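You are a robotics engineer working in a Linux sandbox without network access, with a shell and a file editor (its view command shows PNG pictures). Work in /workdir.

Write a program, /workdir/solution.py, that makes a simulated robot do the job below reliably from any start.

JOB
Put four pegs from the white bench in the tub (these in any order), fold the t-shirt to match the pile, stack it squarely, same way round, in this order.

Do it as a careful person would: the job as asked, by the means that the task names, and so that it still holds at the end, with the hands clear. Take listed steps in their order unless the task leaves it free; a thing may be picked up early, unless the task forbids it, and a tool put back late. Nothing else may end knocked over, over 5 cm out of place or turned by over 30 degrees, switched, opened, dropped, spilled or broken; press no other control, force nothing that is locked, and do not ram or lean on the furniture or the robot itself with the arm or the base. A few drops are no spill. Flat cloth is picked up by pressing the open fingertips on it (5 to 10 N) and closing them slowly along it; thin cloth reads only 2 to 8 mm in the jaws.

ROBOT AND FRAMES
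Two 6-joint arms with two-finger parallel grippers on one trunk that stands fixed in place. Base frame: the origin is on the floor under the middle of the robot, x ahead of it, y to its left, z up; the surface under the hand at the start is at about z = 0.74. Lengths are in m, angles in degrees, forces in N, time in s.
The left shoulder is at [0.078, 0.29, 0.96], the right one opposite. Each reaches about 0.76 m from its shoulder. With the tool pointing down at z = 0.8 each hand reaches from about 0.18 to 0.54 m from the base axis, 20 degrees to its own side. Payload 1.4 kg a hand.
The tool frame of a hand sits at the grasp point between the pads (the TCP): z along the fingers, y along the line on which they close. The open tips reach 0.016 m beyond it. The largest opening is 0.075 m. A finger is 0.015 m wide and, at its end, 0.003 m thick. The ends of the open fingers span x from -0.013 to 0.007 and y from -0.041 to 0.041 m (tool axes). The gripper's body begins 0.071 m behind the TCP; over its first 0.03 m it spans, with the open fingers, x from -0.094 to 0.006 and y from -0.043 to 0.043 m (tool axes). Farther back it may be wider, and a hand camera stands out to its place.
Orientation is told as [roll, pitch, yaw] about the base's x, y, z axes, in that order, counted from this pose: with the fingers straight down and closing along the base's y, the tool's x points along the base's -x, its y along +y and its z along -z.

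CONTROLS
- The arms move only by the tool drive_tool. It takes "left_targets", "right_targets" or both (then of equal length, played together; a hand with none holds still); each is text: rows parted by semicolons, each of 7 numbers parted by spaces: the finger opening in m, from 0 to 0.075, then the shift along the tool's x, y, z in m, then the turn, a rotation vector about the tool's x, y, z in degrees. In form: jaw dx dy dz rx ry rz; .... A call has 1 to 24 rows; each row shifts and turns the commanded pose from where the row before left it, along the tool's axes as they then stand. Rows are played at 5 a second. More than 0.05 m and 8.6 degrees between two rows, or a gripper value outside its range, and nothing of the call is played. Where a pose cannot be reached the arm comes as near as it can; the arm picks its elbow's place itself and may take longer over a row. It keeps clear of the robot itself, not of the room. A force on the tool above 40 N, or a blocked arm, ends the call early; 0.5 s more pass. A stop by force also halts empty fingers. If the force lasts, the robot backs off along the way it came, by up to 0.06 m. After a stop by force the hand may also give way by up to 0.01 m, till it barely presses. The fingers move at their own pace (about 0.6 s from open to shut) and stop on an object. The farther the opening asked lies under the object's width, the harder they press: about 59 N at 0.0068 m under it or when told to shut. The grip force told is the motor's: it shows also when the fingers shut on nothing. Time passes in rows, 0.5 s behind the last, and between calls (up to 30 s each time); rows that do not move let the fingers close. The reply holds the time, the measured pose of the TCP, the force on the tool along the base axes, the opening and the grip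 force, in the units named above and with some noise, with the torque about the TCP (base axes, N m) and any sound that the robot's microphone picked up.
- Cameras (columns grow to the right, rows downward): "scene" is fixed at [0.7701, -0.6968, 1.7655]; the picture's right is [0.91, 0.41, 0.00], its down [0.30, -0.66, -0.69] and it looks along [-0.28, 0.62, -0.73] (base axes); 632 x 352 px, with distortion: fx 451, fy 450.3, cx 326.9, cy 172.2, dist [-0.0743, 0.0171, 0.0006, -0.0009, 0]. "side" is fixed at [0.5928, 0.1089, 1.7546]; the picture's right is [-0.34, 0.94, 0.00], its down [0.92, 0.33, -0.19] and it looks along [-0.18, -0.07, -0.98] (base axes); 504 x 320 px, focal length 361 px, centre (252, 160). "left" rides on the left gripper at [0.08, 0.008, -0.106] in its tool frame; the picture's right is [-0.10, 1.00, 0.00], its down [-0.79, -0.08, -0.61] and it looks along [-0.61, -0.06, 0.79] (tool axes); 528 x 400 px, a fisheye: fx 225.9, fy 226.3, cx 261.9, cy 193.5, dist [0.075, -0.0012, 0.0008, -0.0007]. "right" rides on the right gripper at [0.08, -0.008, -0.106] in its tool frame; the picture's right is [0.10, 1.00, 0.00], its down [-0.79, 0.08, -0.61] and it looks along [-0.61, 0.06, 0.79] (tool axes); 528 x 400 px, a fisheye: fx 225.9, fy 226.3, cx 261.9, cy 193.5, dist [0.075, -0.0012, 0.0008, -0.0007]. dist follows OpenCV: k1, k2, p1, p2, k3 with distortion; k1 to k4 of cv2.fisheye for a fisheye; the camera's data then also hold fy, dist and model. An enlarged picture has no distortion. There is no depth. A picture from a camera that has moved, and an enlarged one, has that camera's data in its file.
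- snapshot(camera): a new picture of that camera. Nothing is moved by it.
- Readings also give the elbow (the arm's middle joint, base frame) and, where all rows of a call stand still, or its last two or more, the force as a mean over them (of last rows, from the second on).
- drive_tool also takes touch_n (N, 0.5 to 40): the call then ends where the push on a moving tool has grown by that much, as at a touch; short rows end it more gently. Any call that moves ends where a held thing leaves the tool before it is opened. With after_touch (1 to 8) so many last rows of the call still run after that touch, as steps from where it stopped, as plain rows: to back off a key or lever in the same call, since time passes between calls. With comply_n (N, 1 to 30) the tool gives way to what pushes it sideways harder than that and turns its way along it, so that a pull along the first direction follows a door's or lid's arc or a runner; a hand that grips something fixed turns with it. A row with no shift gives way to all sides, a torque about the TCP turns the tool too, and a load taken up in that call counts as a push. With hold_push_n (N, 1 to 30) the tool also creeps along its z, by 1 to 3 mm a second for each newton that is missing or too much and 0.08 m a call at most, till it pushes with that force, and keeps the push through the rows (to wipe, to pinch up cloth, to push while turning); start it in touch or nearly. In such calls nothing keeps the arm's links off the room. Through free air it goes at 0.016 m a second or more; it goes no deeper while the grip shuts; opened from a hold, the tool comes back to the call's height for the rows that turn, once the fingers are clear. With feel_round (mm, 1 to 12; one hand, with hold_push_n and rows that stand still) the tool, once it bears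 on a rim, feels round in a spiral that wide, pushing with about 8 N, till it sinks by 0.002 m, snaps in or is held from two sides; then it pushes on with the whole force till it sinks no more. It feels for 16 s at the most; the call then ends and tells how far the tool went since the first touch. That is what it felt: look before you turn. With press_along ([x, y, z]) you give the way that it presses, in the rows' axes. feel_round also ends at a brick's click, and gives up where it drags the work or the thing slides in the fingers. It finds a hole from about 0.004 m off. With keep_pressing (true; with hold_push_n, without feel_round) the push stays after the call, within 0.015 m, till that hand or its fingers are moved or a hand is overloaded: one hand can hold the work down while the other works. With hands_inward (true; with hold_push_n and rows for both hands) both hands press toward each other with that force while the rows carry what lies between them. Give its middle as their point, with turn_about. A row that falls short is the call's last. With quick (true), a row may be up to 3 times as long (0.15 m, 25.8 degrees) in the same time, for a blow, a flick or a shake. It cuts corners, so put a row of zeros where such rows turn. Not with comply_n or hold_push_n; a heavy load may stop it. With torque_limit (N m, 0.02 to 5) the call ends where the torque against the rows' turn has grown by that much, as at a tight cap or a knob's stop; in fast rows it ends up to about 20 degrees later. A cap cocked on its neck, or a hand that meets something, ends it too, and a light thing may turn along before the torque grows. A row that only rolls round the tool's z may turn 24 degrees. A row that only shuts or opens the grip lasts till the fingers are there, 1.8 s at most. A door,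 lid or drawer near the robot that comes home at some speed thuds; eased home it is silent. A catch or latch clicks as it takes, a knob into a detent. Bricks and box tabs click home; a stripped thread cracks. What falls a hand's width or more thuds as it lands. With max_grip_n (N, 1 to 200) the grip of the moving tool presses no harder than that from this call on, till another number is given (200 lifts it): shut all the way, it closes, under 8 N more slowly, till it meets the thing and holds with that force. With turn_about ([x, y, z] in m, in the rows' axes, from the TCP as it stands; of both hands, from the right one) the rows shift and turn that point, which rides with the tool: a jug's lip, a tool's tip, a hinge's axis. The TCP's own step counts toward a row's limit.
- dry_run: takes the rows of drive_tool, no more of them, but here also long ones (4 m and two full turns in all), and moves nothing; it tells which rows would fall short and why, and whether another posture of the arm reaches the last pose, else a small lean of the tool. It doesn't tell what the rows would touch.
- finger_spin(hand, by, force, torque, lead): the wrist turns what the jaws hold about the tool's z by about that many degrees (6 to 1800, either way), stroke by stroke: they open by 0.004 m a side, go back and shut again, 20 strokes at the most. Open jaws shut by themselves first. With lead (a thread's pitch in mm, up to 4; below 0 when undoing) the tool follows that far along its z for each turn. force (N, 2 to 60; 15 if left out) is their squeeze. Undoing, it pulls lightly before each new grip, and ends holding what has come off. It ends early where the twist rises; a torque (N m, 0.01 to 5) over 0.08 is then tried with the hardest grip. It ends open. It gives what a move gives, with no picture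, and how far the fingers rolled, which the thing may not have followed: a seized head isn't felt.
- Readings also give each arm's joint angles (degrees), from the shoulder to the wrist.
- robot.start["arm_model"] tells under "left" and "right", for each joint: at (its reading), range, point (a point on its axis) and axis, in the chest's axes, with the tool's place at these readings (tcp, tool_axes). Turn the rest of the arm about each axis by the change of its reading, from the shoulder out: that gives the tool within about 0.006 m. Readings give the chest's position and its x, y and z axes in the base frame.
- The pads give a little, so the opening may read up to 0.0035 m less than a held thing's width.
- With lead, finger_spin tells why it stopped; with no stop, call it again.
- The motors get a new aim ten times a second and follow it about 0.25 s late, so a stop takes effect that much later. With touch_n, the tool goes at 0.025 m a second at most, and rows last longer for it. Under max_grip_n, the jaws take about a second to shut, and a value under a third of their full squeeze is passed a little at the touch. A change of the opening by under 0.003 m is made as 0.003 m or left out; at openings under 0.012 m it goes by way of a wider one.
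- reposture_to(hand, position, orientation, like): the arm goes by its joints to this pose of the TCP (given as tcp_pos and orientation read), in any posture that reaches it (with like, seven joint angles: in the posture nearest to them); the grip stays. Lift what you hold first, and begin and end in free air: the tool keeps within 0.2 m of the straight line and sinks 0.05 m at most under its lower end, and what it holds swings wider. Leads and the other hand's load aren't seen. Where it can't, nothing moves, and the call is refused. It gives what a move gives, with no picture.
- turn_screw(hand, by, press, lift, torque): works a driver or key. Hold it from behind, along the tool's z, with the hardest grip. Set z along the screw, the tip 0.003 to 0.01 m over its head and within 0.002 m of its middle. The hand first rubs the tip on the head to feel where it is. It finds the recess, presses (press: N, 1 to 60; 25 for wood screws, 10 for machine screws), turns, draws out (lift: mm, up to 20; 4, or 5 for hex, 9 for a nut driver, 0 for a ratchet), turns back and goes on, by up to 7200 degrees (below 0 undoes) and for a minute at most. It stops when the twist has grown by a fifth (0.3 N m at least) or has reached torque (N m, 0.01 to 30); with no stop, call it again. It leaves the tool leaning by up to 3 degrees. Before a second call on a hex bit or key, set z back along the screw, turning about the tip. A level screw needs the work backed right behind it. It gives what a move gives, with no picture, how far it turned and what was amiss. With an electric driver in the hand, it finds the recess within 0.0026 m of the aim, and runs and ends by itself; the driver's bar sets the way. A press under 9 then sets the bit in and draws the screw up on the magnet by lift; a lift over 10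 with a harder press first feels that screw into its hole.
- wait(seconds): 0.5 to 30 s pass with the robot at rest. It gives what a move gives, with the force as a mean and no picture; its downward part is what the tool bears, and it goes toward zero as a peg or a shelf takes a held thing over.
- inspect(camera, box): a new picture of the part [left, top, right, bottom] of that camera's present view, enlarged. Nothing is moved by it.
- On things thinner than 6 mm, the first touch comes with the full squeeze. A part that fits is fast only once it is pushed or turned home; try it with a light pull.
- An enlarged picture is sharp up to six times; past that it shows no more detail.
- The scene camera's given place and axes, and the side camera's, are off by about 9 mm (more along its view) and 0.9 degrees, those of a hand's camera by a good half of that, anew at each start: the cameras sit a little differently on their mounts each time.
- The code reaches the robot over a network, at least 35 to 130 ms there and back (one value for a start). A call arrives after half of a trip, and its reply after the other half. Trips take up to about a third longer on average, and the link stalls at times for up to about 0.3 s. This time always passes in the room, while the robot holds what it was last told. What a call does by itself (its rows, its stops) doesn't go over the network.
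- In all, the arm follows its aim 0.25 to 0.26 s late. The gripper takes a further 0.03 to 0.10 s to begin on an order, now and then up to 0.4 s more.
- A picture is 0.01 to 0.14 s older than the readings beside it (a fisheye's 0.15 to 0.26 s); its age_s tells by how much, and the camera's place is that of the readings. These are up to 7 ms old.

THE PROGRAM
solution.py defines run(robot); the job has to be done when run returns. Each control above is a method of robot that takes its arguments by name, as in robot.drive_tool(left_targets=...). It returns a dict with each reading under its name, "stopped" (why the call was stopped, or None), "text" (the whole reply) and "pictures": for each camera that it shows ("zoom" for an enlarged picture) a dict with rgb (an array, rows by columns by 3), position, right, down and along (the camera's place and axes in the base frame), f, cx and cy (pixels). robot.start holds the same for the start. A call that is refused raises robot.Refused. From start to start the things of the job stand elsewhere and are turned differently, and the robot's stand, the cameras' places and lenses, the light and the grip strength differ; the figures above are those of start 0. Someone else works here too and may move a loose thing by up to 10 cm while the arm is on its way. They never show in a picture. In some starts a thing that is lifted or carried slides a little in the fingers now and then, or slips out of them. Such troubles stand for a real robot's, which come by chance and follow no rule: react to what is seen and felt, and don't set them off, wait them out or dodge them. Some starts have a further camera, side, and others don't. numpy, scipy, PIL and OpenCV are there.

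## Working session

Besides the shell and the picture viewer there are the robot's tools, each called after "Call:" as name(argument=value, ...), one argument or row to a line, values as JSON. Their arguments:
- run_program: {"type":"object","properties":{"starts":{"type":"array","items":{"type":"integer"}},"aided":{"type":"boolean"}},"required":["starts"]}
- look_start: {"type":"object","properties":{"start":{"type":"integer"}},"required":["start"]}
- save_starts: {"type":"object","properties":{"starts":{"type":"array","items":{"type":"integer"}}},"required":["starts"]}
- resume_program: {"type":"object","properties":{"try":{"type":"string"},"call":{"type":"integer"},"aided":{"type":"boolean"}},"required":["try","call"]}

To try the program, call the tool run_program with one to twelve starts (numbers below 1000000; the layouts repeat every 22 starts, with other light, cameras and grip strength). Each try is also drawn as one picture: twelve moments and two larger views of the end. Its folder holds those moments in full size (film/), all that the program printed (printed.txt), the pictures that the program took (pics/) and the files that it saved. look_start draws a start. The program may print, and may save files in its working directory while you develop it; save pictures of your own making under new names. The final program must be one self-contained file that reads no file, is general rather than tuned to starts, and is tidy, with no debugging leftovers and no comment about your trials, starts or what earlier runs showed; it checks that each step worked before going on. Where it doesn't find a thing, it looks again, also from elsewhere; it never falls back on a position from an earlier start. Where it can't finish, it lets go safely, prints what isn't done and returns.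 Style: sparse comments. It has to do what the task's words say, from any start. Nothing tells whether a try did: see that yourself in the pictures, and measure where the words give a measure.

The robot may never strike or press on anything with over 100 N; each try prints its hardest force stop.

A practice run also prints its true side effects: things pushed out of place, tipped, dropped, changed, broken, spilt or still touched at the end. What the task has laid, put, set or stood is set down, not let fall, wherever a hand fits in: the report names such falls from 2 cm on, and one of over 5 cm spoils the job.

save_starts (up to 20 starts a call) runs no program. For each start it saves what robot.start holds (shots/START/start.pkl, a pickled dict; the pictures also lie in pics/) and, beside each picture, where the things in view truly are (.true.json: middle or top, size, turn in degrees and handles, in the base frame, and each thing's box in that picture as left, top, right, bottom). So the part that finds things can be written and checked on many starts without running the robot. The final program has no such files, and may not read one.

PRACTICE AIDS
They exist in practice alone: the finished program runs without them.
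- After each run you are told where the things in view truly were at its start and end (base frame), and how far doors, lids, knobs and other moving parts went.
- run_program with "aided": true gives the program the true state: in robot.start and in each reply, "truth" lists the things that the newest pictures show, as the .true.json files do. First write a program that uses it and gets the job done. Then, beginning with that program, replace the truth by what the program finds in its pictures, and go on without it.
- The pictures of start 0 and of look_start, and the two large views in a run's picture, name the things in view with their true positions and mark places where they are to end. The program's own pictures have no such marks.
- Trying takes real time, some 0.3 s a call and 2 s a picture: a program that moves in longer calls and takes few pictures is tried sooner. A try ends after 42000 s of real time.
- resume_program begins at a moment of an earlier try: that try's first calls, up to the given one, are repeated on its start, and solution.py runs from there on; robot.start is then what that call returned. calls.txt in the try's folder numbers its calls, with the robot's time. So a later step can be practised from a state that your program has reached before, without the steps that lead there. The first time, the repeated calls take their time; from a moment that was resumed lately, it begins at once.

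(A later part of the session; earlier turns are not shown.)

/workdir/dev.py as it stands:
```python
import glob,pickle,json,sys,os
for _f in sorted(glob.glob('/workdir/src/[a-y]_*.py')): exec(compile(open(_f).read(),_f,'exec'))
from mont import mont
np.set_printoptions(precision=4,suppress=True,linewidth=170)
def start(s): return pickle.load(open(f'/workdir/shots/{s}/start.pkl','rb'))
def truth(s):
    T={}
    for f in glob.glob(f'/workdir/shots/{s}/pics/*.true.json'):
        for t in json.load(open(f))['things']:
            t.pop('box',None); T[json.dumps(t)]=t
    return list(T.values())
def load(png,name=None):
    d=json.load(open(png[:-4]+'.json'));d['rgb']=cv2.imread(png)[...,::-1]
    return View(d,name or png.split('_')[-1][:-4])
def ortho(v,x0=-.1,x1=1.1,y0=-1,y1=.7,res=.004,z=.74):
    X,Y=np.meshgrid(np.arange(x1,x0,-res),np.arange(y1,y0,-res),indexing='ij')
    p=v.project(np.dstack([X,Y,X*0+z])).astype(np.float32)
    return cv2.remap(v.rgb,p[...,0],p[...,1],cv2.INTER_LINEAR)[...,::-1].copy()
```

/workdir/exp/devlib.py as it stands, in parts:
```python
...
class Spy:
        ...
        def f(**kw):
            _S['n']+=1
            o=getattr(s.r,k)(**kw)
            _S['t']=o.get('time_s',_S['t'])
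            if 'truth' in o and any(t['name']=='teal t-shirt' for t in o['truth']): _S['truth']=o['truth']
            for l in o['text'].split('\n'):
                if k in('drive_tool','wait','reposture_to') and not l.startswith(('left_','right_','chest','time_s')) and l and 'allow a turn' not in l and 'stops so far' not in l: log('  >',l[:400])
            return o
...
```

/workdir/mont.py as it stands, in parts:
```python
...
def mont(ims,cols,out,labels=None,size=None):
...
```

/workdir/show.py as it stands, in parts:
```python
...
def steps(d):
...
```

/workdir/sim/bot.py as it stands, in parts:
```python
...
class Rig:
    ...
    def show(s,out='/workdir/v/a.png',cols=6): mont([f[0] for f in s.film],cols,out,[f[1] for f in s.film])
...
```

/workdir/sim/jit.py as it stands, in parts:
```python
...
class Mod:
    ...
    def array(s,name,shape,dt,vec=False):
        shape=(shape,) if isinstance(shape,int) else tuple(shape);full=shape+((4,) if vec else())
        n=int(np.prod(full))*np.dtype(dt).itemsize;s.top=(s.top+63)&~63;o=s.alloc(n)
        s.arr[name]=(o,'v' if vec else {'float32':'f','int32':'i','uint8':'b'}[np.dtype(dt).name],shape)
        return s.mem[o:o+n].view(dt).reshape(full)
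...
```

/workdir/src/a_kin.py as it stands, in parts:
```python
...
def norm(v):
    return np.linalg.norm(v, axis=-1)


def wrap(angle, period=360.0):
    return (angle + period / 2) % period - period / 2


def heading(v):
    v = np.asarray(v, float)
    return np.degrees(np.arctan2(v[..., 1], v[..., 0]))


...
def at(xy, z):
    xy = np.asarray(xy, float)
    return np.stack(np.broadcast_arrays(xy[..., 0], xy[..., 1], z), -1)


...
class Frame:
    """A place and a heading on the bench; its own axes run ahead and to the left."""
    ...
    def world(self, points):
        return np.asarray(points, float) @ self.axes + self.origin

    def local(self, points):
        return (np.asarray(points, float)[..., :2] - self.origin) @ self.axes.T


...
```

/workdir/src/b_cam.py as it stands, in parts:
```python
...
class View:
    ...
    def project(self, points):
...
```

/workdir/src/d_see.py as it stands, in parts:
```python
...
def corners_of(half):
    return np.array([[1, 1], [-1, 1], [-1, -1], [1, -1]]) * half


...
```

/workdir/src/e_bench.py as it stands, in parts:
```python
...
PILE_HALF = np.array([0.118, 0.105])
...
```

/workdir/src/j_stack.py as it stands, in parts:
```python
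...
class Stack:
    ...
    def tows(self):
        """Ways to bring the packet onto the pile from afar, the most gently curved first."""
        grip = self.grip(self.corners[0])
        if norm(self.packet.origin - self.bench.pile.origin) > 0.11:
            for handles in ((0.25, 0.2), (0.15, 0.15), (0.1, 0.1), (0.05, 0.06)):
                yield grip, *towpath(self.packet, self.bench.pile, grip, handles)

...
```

View /workdir/v/a.png

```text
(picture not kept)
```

```bash
cd /workdir; export OPENBLAS_NUM_THREADS=1; for d in runs/026_start{110,112,118,120,121,128,130} runs/023*; do echo == $d; grep -E "\] (strip \[|pile |packet |tow |lies |pinched)" $d/log.txt | awk '/strip \[/{s=$0} /\] pile /{if(!f)print s; f=1} f{print} /\] lies/{exit}' | cut -c1-230; done
```

```text
== runs/026_start110
[221 351s 7084] strip [ 0.405 -0.039] 90.0 [0.235 0.099] 0.0072 0.9718
[230 379s 7998] pile [ 0.449 -0.592] -15.661 [ 0.47  -0.592] -15.661 [0.114 0.103]
[232 383s 8009] packet [0.405 0.115] 94.0 [0.119 0.104] 0.0151 0.9459 [[array([-0.005, -0.003]), -2.7629]] [array([-0.113, -0.1  ]), array([-0.101,  0.107])]
[232 383s 8009] tow 0.6558 [-0.084 -0.071] [[-0.1593, 0.6076], [-0.0933, -0.0783]] -105.1535
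[233 388s 8113] pinched [[0.4918, 0.0324, 0.7441]] [0.0047] [7.6]
[242 412s 8767] lies 1 [ 0.014 -0.004] -4.0485 0.0217 [-0.121 -0.108] [0.146 0.11 ]
== runs/026_start112
[156 248s 4717] strip [ 0.408 -0.026] 89.0 [0.227 0.104] 0.01 0.9708
[165 277s 5647] pile [ 0.535 -0.454] 19.4649 [ 0.54  -0.465] 17.4649 [0.116 0.102]
[167 280s 5659] packet [0.414 0.111] 89.0 [0.113 0.109] 0.0057 0.9646 [[array([-0.025,  0.027]), -8.827]] [array([-0.109, -0.106]), array([-0.101,  0.104])]
[167 280s 5659] tow 0.5648 [-0.08  -0.077] [[0.1007, 0.4882], [-0.0883, -0.0856]] -67.0308
[168 285s 5778] pinched [[0.4999, 0.0291, 0.7456]] [0.0074] [7.9]
[176 299s 6291] lies 1 [-0.016  0.014] 9.0437 0.0339 [-0.131 -0.101] [0.124 0.143]
== runs/026_start118
[200 298s 5578] strip [ 0.417 -0.05 ] 90.0 [0.233 0.102] 0.0108 0.9733
[210 323s 6300] pile [ 0.365 -0.627] -28.3921 [ 0.362 -0.638] -33.3921 [0.116 0.104]
[212 327s 6314] packet [0.417 0.09 ] 89.0 [0.127 0.11 ] 0.0035 0.9586 [[array([-0.031,  0.008]), -3.5919]] [array([-0.12 , -0.109]), array([-0.116,  0.109])]
[212 327s 6314] tow 0.3876 [-0.091 -0.08 ] [[-0.2381, 0.6039], [-0.1004, -0.0876]] -117.8831
[213 332s 6479] pinched [[0.5059, -0.0057, 0.7482]] [0.0049] [7.9]
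[222 348s 7027] lies 1 [ 0.01  -0.019] -8.7396 0.0385 [-0.131 -0.148] [0.133 0.102]
== runs/026_start120
[185 305s 6419] strip [ 0.417 -0.042] 91.0 [0.228 0.101] 0.0142 0.9719
[194 329s 7161] pile [ 0.489 -0.547] 31.9315 [ 0.487 -0.551] 30.9315 [0.116 0.102]
[196 333s 7175] packet [0.412 0.1  ] 92.0 [0.124 0.109] 0.0069 0.962 [[array([-0.033, -0.003]), -2.2383]] [array([-0.119, -0.108]), array([-0.114,  0.109])]
[196 333s 7176] tow 0.4353 [-0.09  -0.079] [[0.2963, 0.4789], [-0.0993, -0.0874]] -56.5654
[197 338s 7311] pinched [[0.5059, 0.0107, 0.7462]] [0.0068] [8.9]
[205 361s 8192] lies 1 [-0.015  0.01 ] 6.8414 0.0286 [-0.14  -0.104] [0.118 0.139]
== runs/026_start121
[225 355s 7345] strip [ 0.412 -0.053] 89.0 [0.233 0.099] 0.0144 0.9816
[234 373s 7822] pile [ 0.473 -0.619] 0.7229 [ 0.477 -0.62 ] -1.2771 [0.118 0.102]
[236 377s 7835] packet [0.414 0.088] 94.0 [0.115 0.108] 0.0041 0.9644 [[array([-0.015,  0.004]), -2.0311]] [array([-0.109, -0.103]), array([-0.102,  0.105])]
[236 377s 7835] tow 0.6515 [-0.08  -0.074] [[0.0022, 0.6334], [-0.0888, -0.082]] -90.7706
[237 382s 7963] pinched [[0.5038, 0.01, 0.7467]] [0.0043] [8.1]
[246 397s 8391] lies 1 [ 0.007 -0.005] -1.8909 0.0103 [-0.121 -0.114] [0.136 0.11 ]
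== runs/026_start128
[212 320s 4905] strip [ 0.404 -0.044] 92.0 [0.233 0.1  ] 0.0091 0.9774
[221 344s 5609] pile [ 0.382 -0.48 ] 14.8327 [ 0.39  -0.488] 12.8327 [0.113 0.101]
[223 347s 5620] packet [0.406 0.094] 94.0 [0.109 0.116] 0.0082 0.9691 [[array([-0.01 ,  0.018]), -4.0226]] [array([-0.106, -0.098]), array([-0.102,  0.112])]
[223 347s 5620] tow 0.2491 [-0.077 -0.069] [[0.2006, 0.4781], [-0.0857, -0.0766]] -76.6623
[224 352s 5762] pinched [[0.4908, 0.021, 0.745]] [0.0073] [7.0]
[232 366s 6259] lies 1 [-0.002  0.001] -0.4357 0.0031 [-0.112 -0.116] [0.134 0.128]
== runs/026_start130
[242 368s 6588] strip [ 0.396 -0.048] 91.0 [0.234 0.099] 0.012 0.9735
[251 396s 7487] pile [ 0.497 -0.476] 18.1306 [ 0.504 -0.485] 16.1306 [0.116 0.101]
[253 400s 7499] packet [0.395 0.087] 93.0 [0.115 0.108] 0.0074 0.9765 [[array([-0.016,  0.006]), -4.8673]] [array([-0.105, -0.105]), array([-0.107,  0.102])]
[253 400s 7500] tow 0.3396 [-0.076 -0.076] [[0.1117, 0.4896], [-0.084, -0.0846]] -72.3647
[254 404s 7638] pinched [[0.4844, 0.0131, 0.7476]] [0.006] [8.4]
[262 417s 8057] lies 1 [-0.011  0.006] 5.805 0.0225 [-0.127 -0.107] [0.127 0.14 ]
== runs/023_start5

[6 329s 16] pile [ 0.408 -0.607] 17.4014 [ 0.409 -0.609] 18.4014 [0.115 0.103] [[array([-0.057,  0.015]), 2.1835]]
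[8 333s 24] packet [0.382 0.086] 94.0 [0.129 0.106] [-0.026 -0.004] -3.1338 [array([-0.121, -0.109]), array([-0.117,  0.1  ])]
[8 333s 24] tow 0.2442 [-0.096 -0.084] [[0.2514, 0.5538], [0.2308, 0.5006], [0.2152, 0.4478], [0.2013, 0.3922], [0.1881, 0.3374], [0.1746, 0.2846], [0.1595, 0.2308], [0.1424, 0.1769], [0.1232, 0.1241], [0.1017, 0.0735], [0.0756, 0
[9 337s 105] pinched [[0.484, -0.009, 0.747]] [0.0044] [8.8]
[17 351s 340] lies [0.019 0.001] -4.7939 0.0287 [-0.111 -0.1  ] [0.143 0.119]
```

```bash
cd /workdir; export OPENBLAS_NUM_THREADS=1; cat > pv.py <<'E'
# pv.py <dirs> [n=1]: packet before the tow (own frame) and after it (pile frame), contrast raised
exec(open('/workdir/show.py').read().split("if __name__")[0])
K=dict(cols=4,res=.00075,n=1,pre=1);K.update({a.split('=')[0]:eval(a.split('=')[1]) for a in sys.argv[1:] if '=' in a});ims=[];L=[];R=K['res']
def framed(v,f,z):
    X,Y=np.meshgrid(np.arange(.165,-.165,-R),np.arange(.16,-.16,-R),indexing='ij');p=v.project(at(f.world(np.dstack([X,Y])),z)).astype(np.float32)
    im=cv2.remap(v.rgb,p,None,cv2.INTER_CUBIC).astype(np.float32);im=cv2.GaussianBlur(im,(0,0),1);im=im+1.3*(im-cv2.GaussianBlur(im,(0,0),5));g=np.median(im[(abs(X)<.1)&(abs(Y)<.1)][:,1])
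    im=np.clip(im*165/g,0,255).astype(np.uint8)[...,::-1].copy()
    for k,c in((0,(255,0,0)),(.025,(0,0,255))): cv2.polylines(im,[np.int32(([.165,.16]-corners_of(PILE_HALF+k))[:,::-1]/R)],True,c)
    return im
for d in [a for a in sys.argv[1:] if '=' not in a]:
    S=steps(d);name=d.split('start')[-1];k=0
    for i,s in enumerate(S):
        if s['label']=='packet':
            c=s['lines'][-1];k=0
            if K['pre'] and any(q['label']=='tow' for q in S[i:i+2]) or K['pre']>1: ims.append(framed(s['sights'][-1],Frame(c.mean(0),heading(c[0]-c[1])),.755));L.append(name+' packet')
        if s['label']=='lies':
            k+=1
            if k<=K['n'] or K['n']<0 and(k==1 or not any(q['label']=='lies' for q in S[i+1:i+3])): ims.append(framed(s['sights'][-1],Frame(*s['pile']),.792));L.append(name+' lies %d'%k)
mont(ims,K['cols'],'/workdir/v/a.png',L)
E
python3 pv.py runs/026_*
```

```text
(no output)
```

View /workdir/v/a.png

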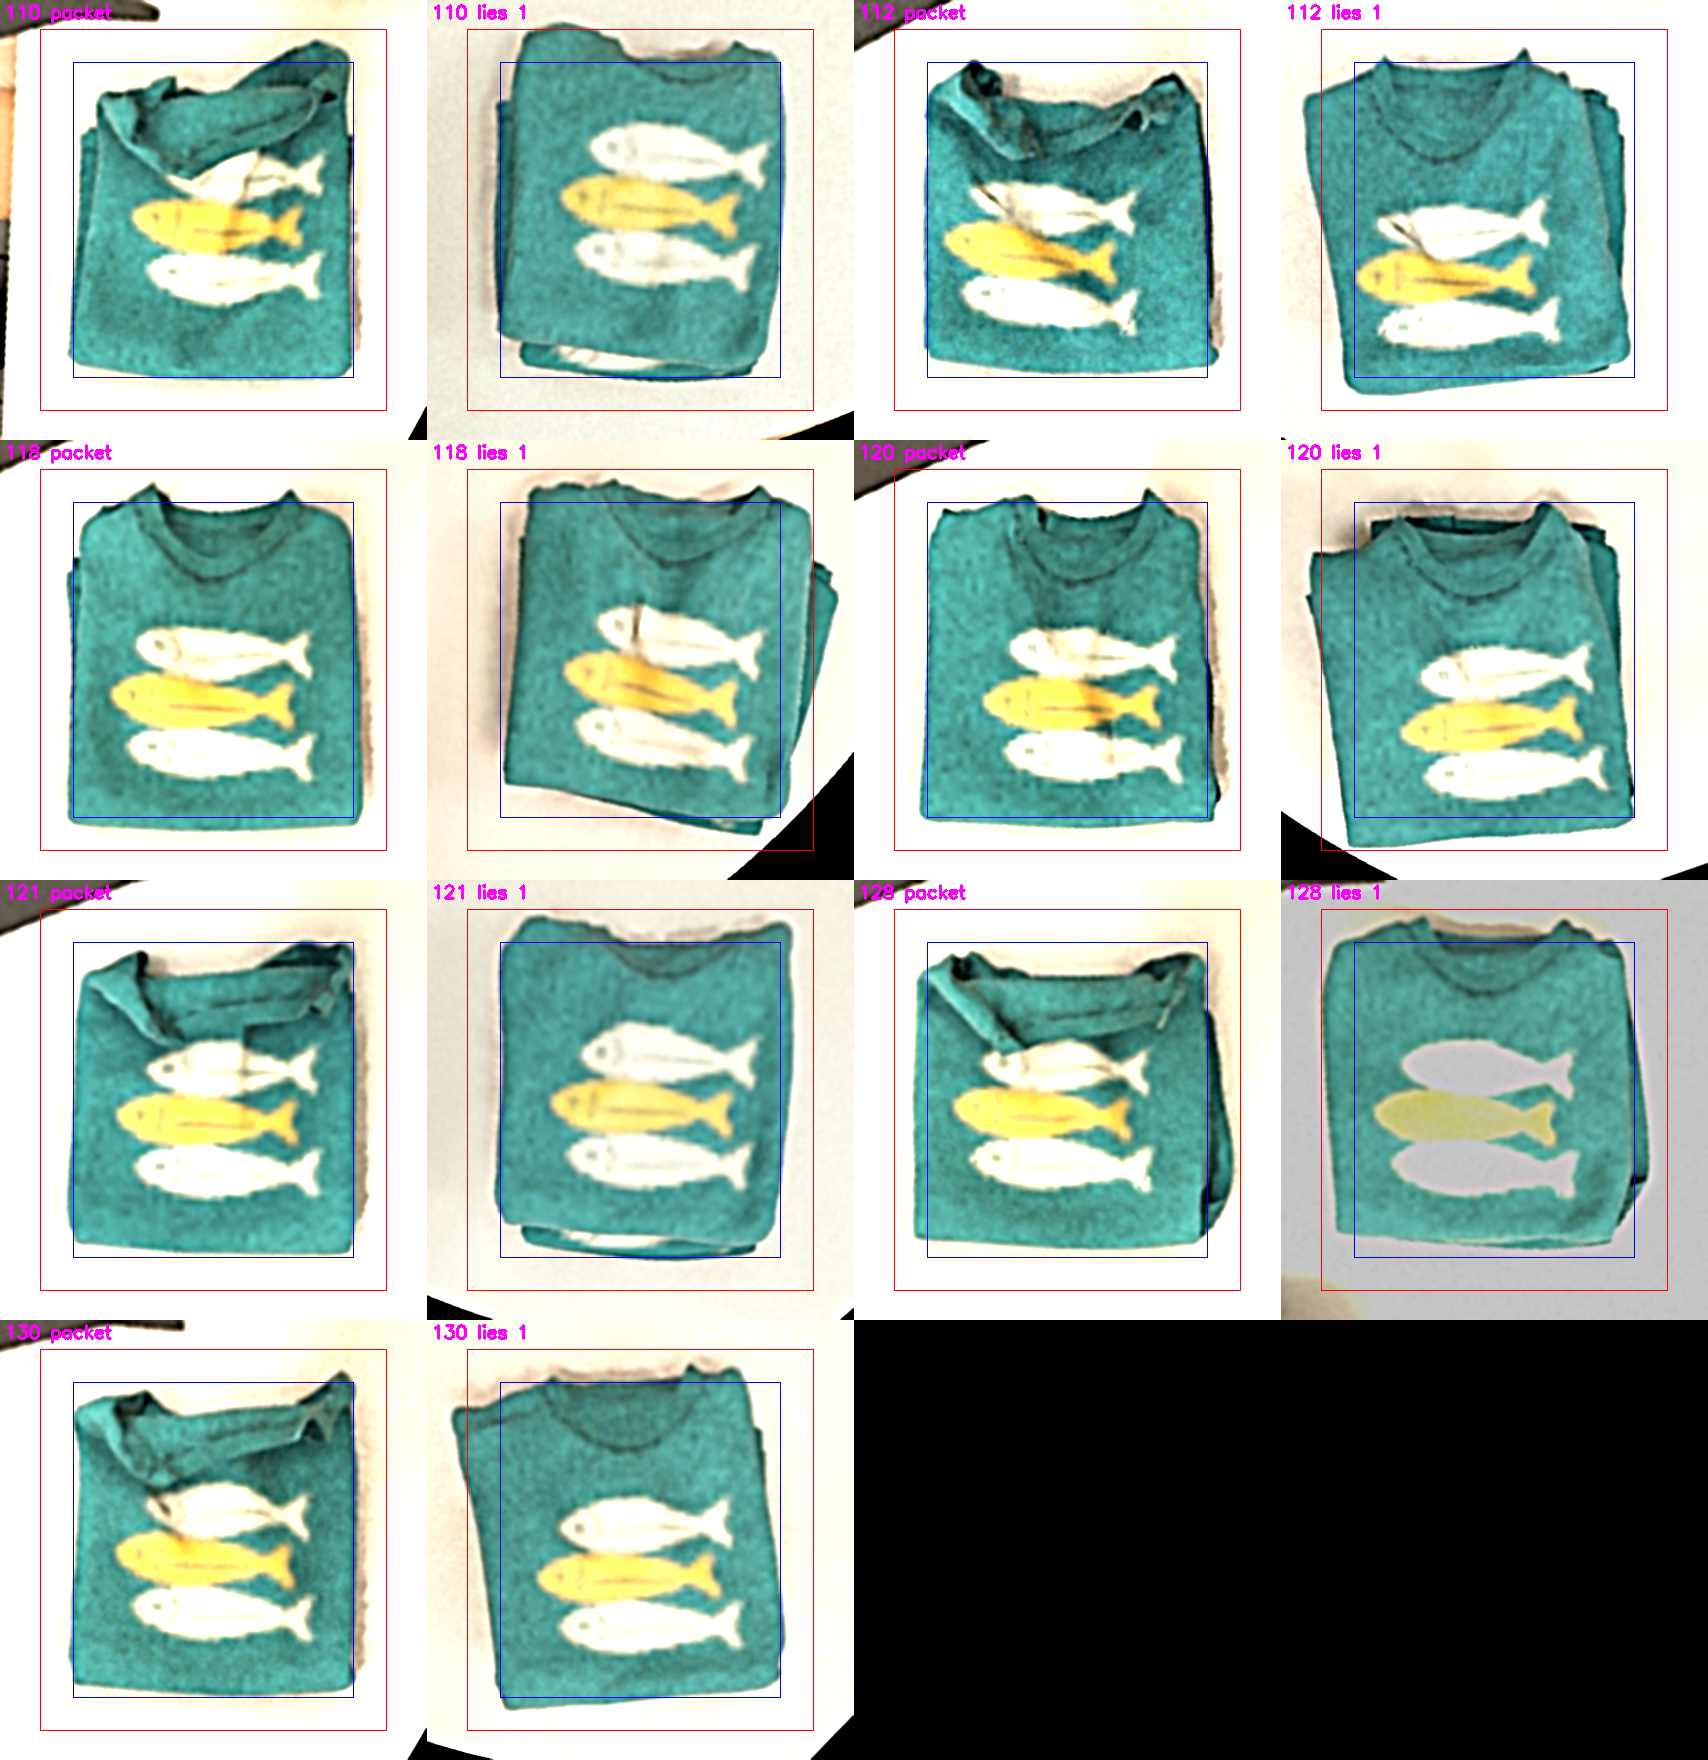

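```bash
cd /workdir; export OPENBLAS_NUM_THREADS=1; cat > tmp/tf.py <<'E'
exec(open('/workdir/show.py').read().split("if __name__")[0])
import glob
from scipy.optimize import least_squares
E={'026_start110':-4.5,'026_start112':8,'026_start118':-8,'026_start120':7,'026_start121':-2.5,'026_start128':1.5,'026_start130':7,'023_start5':-4.8};D=[]
for k,e in E.items():
    s=[s for s in steps('runs/'+k) if s['label']=='tow'][0];c=s['lines'][-2];P=Frame(c.mean(0),heading(c[0]-c[1]));T=s['lines'][-1][:15,:2];pile=Frame(*s['pile']);D.append((k,e,P,T,pile))
    print(k,P.yaw,P.local(T[0]),pile.yaw,len(s['lines'][-1]),wrap(heading(np.diff(T,axis=0))-pile.yaw).round())
def sim(P,T,L,b,off=(0,0)):
    g=P.local(T[0]);a=heading(g-off)+b;th=P.yaw+a
    for d in np.diff(T,axis=0): th=heading(d)+2*np.degrees(np.arctan(np.tan(np.radians(wrap(th-heading(d)))/2)*np.exp(-norm(d)/L)))
    return th-a
for L in(.1,.13,.16,.19,.23,.27,.32):
    r=np.array([wrap(sim(P,T,L,0)-pile.yaw) for k,e,P,T,pile in D]);print(L,r.round(1),(r-[d[1] for d in D]).std().round(1))
f=lambda x:[wrap(sim(P,T,*x)-pile.yaw)-e for k,e,P,T,pile in D];r=least_squares(f,[.19,0]);print(r.x,r.fun.round(1))
import pickle;pickle.dump([(k,e,P.origin,P.yaw,T,p.origin,p.yaw) for k,e,P,T,p in D],open('tmp/tows.pkl','wb'))
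ims=[]
for k,e,P,T,pile in D:
    im=np.full((300,480,3),255,np.uint8);px=lambda p:np.int32(([.75,.25]-np.array(p))[:,::-1]/.0022)
    for f,c in((P,(0,150,0)),(pile,(255,0,0))): cv2.polylines(im,[px(f.world(corners_of(PILE_HALF)))],True,c)
    g=P.local(T[0])
    for n in(8,11):
        y=sim(P,T[:n+1],*r.x);cv2.polylines(im,[px(Frame(T[n],y).world(corners_of(PILE_HALF)-g))],True,(170,170,170))
    cv2.polylines(im,[px(T)],False,(0,0,255));ims.append(im)
mont(ims,3,'v/a.png',['%s %s'%d[:2] for d in D])
E
python3 - < tmp/tf.py
```

```text
026_start110 94.0 [-0.0841 -0.0705] -15.660994745478945 17 [ -64.  -58.  -58.  -59.  -60.  -63.  -66.  -70.  -77.  -88. -108. -140. -173.  163.]
026_start112 89.0 [-0.0797 -0.0773] 17.464900465067615 17 [ -96.  -91.  -89.  -90.  -91.  -93.  -95.  -98. -102. -108. -118. -133. -158.  175.]
026_start118 89.0 [-0.0914 -0.0797] -33.39206535135918 17 [ -59.  -52.  -51.  -52.  -54.  -56.  -60.  -64.  -71.  -83. -106. -141. -173.  163.]
026_start120 92.0 [-0.0903 -0.0794] 30.931501083248946 17 [-124. -120. -117. -116. -116. -117. -118. -120. -121. -124. -127. -132. -141. -161.]
026_start121 94.0 [-0.08   -0.0739] -1.277099022821119 17 [ -82.  -77.  -76.  -76.  -78.  -80.  -83.  -86.  -91.  -97. -109. -128. -159.  171.]
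026_start128 94.0 [-0.0768 -0.0686] 12.832682403285162 17 [-112. -108. -104. -103. -103. -104. -106. -108. -111. -115. -121. -132. -151.  179.]
026_start130 93.0 [-0.0756 -0.076 ] 16.130621086904796 17 [-100.  -93.  -91.  -91.  -92.  -93.  -96.  -98. -102. -108. -117. -132. -156.  176.]
023_start5 94.0 [-0.0964 -0.0843] 18.401422107844127 17 [-111. -107. -104. -104. -104. -106. -108. -110. -113. -117. -123. -134. -154.  176.]
0.1 [-24.8 -14.6 -27.6  -4.3 -17.8 -10.8 -13.9 -16.2] 4.4
0.13 [-12.8  -6.5 -15.3  -0.8  -8.3  -4.2  -6.   -9.7] 3.3
0.16 [-2.4  0.1 -4.2  2.2 -0.5  1.2  0.4 -4.5] 4.1
0.19 [6.7 5.6 5.6 4.8 6.2 5.8 5.8 0. ] 5.8
0.23 [16.9 11.7 16.8  7.9 13.6 11.1 11.8  5.1] 8.1
0.27 [25.4 16.7 26.2 10.8 19.9 15.8 16.9  9.6] 10.0
0.32 [34.2 21.9 36.  14.  26.6 21.  22.3 14.5] 12.0
[ 0.1307 -8.2674] [ 0.2 -6.1  1.2  0.5  2.6  2.6 -4.6  3.4]
```

View /workdir/v/a.png

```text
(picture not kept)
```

```bash
cd /workdir; export OPENBLAS_NUM_THREADS=1; tail -22 runs/026_start118/log.txt | cut -c1-200; grep -v -E "\] (seen|STEP)" runs/026_start123/log.txt | sed -n 1,48p | cut -c1-260; python3 show.py runs/026_start118 runs/026_start112 runs/026_start120 "only=('end',)" res=.0015 cols=3 "box=(.15,.8,-.82,-.1)" z=.775
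```

```text
[222 348s 7027] tugs [[0.0262, array([-0.091, -0.08 ]), array([ 0.022, -0.016])], [0.012, array([-0.087,  0.08 ]), array([-0.034, -0.01 ])]]
[222 348s 7027] tow 0.0036 [-0.087  0.08 ] [[-0.0642, 0.073], [-0.0993, 0.0681]] 8.7845
[223 352s 7184] pinched [[0.3484, -0.5362, 0.7904]] [0.0049] [9.7]
[229 358s 7434] seen [['tub', array([0.477, 0.38 ]), -180], ['pile', array([ 0.362, -0.638]), -33]] 0.6796
[229 358s 7434] STEP Stack.work packet
[231 362s 7447] lies 1 [-0.001 -0.012] 2.7991 0.0181 [-0.131 -0.147] [0.128 0.1  ]
[231 362s 7447] tugs [[0.0066, array([-0.091, -0.08 ]), array([-0.002,  0.011])], [0.0054, array([-0.087,  0.08 ]), array([0.003, 0.014])]]
[231 362s 7447] tow 0.0031 [-0.087  0.08 ] [[-0.0921, 0.0634], [-0.0903, 0.0771]] -3.472
[232 367s 7602] pinched [[0.3167, -0.5293, 0.7892]] [0.0046] [9.1]
[238 372s 7814] seen [['tub', array([0.476, 0.379]), 0], ['pile', array([ 0.362, -0.638]), -33]] 0.6796
[238 372s 7814] STEP Stack.work packet
[240 377s 7829] lies 1 [-0.002 -0.01 ] 2.3669 0.015 [-0.131 -0.147] [0.128 0.102]
[240 377s 7829] easiest [0.2109, 0.2059, 0.2339]
[241 381s 7973] pinched [[0.33, -0.5474, 0.7913]] [0.0049] [8.1]
[241 381s 7973] start over
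[247 391s 8292] seen [['tub', array([0.477, 0.38 ]), -180], ['pile', array([ 0.352, -0.641]), -38]] 0.6149
[247 391s 8292] STEP Pegs.return_tub loose
[247 391s 8293] tub plan 6.36 [0.638 0.141] 30.2364 [ 0.738 -0.013 -0.675]
[249 395s 8302] tub moved? 0.0
[250 400s 8318] tub gripped [0.48  0.329 0.771] 0.0027 [-0.5  0.4  1.2]
[257 408s 8440] seen [['tub', array([0.638, 0.145]), 29], ['pile', array([ 0.352, -0.641]), -39]] 0.614
[257 408s 8440] END the t-shirt is not folded; the t-shirt does not lie squarely on the pile 8 
[0 0s 0] variant {'limit': 7400}
[5 2s 17] pegs [[array([ 0.212, -0.086]), 129], [array([0.691, 0.361]), 63], [array([0.433, 0.084]), 30], [array([0.172, 0.207]), 81]]
[34 36s 174] bias [array([-0.111, -0.486,  0.39 , -1.062, -0.061,  0.976]), array([-0.456,  0.447, -0.231, -0.066, -0.745, -0.572])]
[34 36s 174] edge [0.16 0.  ] 0.0 50
[38 36s 187] pegs [[array([ 0.217, -0.086]), 127], [array([0.696, 0.362]), 63], [array([0.176, 0.205]), 77], [array([0.437, 0.084]), 31]]
[40 42s 200] peg left [0.696 0.362] [array([0.007, 0.014])]
[42 43s 205] peg left [0.696 0.362] [array([0.007, 0.014])]
[43 48s 222] gripped 5.2611 [0.705 0.376 0.749] 0.0148 [-2.   0.3  0.3]
[45 53s 252] lowered [0.348 0.149 0.748] [-0.002 -0.001  0.002] 0.0148 [ 0.3 -0.5  0.4]
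[51 58s 276] pegs [[array([ 0.216, -0.087]), 128], [array([0.176, 0.205]), 77], [array([0.333, 0.142]), 29], [array([0.435, 0.082]), 30]]
[53 61s 288] peg left [0.333 0.142] [array([0.009, 0.005])]
[55 62s 294] peg left [0.333 0.142] [array([0.009, 0.005])]
[56 67s 311] gripped 0.0171 [0.341 0.147 0.745] 0.0148 [-0.9  0.6 -0.3]
[58 69s 326] tub moved? 0.0
[59 71s 338] lowered [0.479 0.273 0.757] [0.002 0.001 0.003] 0.0148 [ 0.5 -1.5  0.1]
[65 76s 364] pegs [[array([ 0.216, -0.087]), 129], [array([0.176, 0.205]), 77], [array([0.437, 0.083]), 30]]
[67 79s 377] peg right [ 0.216 -0.087] []
[68 83s 425] gripped 0.8811 [ 0.216 -0.087  0.744] 0.0153 [-0.2 -0.2  0.8]
[70 88s 452] lowered [0.351 0.15  0.752] [0.001 0.    0.006] 0.0153 [ 1.6  1.8 -0.5]
[76 92s 478] pegs [[array([0.351, 0.149]), 130], [array([0.176, 0.205]), 77], [array([0.439, 0.084]), 29]]
[78 96s 492] peg left [0.176 0.205] []
[79 98s 497]   > left hand out of reach, approached as far as the arm can: row 3 (row 3: the arm would meet the robot's body; short by 0.015 m and 0.0 degrees)
[79 98s 497] cut [['left', array([  6.304,  24.485, 139.524,  41.149,  68.321,  64.108]), array([-0.111, -0.486,  0.39 , -1.062, -0.061,  0.976]), 12, [[5.7, 21.8, 130.7, 53.1, 68.3, 63.6], [6.2, 23.4, 136.9, 45.3, 68.0, 64.0], [6.8, 26.1, 142.5, 36.7, 67.7, 6
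[79 98s 497] FAIL a movement was stopped (out of reach)
[86 103s 524] pegs [[array([0.351, 0.147]), 135], [array([0.176, 0.207]), 77], [array([0.437, 0.083]), 30]]
[88 106s 536] peg left [0.437 0.083] [array([-0.005, -0.004])]
[89 110s 552] gripped 0.012 [0.434 0.079 0.747] 0.0143 [-0.6  0.4  0.7]
[91 113s 568] tub moved? 0.0
[92 115s 580] lowered [0.485 0.244 0.757] [0.001 0.001 0.003] 0.0143 [ 0.7 -0.2  1.1]
[98 119s 605] pegs [[array([0.351, 0.147]), 135], [array([0.177, 0.206]), 79]]
[100 123s 617] peg left [0.351 0.147] [array([ 0.005, -0.004])]
[101 127s 633] gripped 0.0037 [0.357 0.143 0.745] 0.0151 [ 0.9 -1.   0.4]
[103 129s 650] tub moved? 0.0
[104 131s 661] lowered [0.478 0.269 0.77 ] [ 0.001 -0.003  0.003] 0.0151 [ 1.7 -0.1  0.6]
[110 136s 686] pegs [[array([0.177, 0.206]), 79]]
[112 140s 699] peg left [0.177 0.206] [array([-0.001,  0.003])]
[113 142s 706]   > left hand out of reach, approached as far as the arm can: row 6 (row 6: the arm would meet the robot's body; short by 0.013 m and 0.0 degrees)
[113 142s 706] cut [['left', array([  9.656,  24.552, 137.375,  44.332,  72.733,  69.609]), array([-0.111, -0.486,  0.39 , -1.062, -0.061,  0.976]), 15, [[4.2, 18.4, 123.7, 62.7, 76.9, 67.1], [6.8, 20.9, 122.0, 63.5, 74.3, 67.7], [7.9, 21.9, 121.3, 63.8, 73.3,
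[113 142s 706] FAIL a movement was stopped (out of reach)
[120 147s 734] pegs [[array([0.176, 0.205]), 79]]
[122 151s 747] peg left [0.176 0.205] [array([-0.001,  0.005])]
[122 151s 747] hook [0.175 0.21 ] 0.004 0.5839 [ 0.175 -0.633 -0.754]
[123 153s 756]   > left hand out of reach, approached as far as the arm can: row 7 (row 7: the arm would meet the robot's body; short by 0.004 m and 5.0 degrees)
[123 153s 756] cut [['left', array([ 24.682,  30.958, 120.249,  65.306,  73.53 , -46.24 ]), array([-0.111, -0.486,  0.39 , -1.062, -0.061,  0.976]), 14, [[2.5, 20.1, 122.8, 61.1, 77.7, 52.3], [5.3, 23.1, 121.0, 58.8, 77.2, 33.6], [8.8, 25.6, 119.9, 58.1, 76.6,
[123 153s 756] FAIL a movement was stopped (out of reach)
[130 159s 785] pegs [[array([0.177, 0.206]), 79]]
[130 159s 785] hook [0.177 0.206] 0.004 8.2228 [-0.251  0.575 -0.779]
[132 166s 811]   > right hand out of reach, approached as far as the arm can: row 12 (row 12: the arm would meet the robot's body; short by 0.01 m and 1.0 degrees)
```

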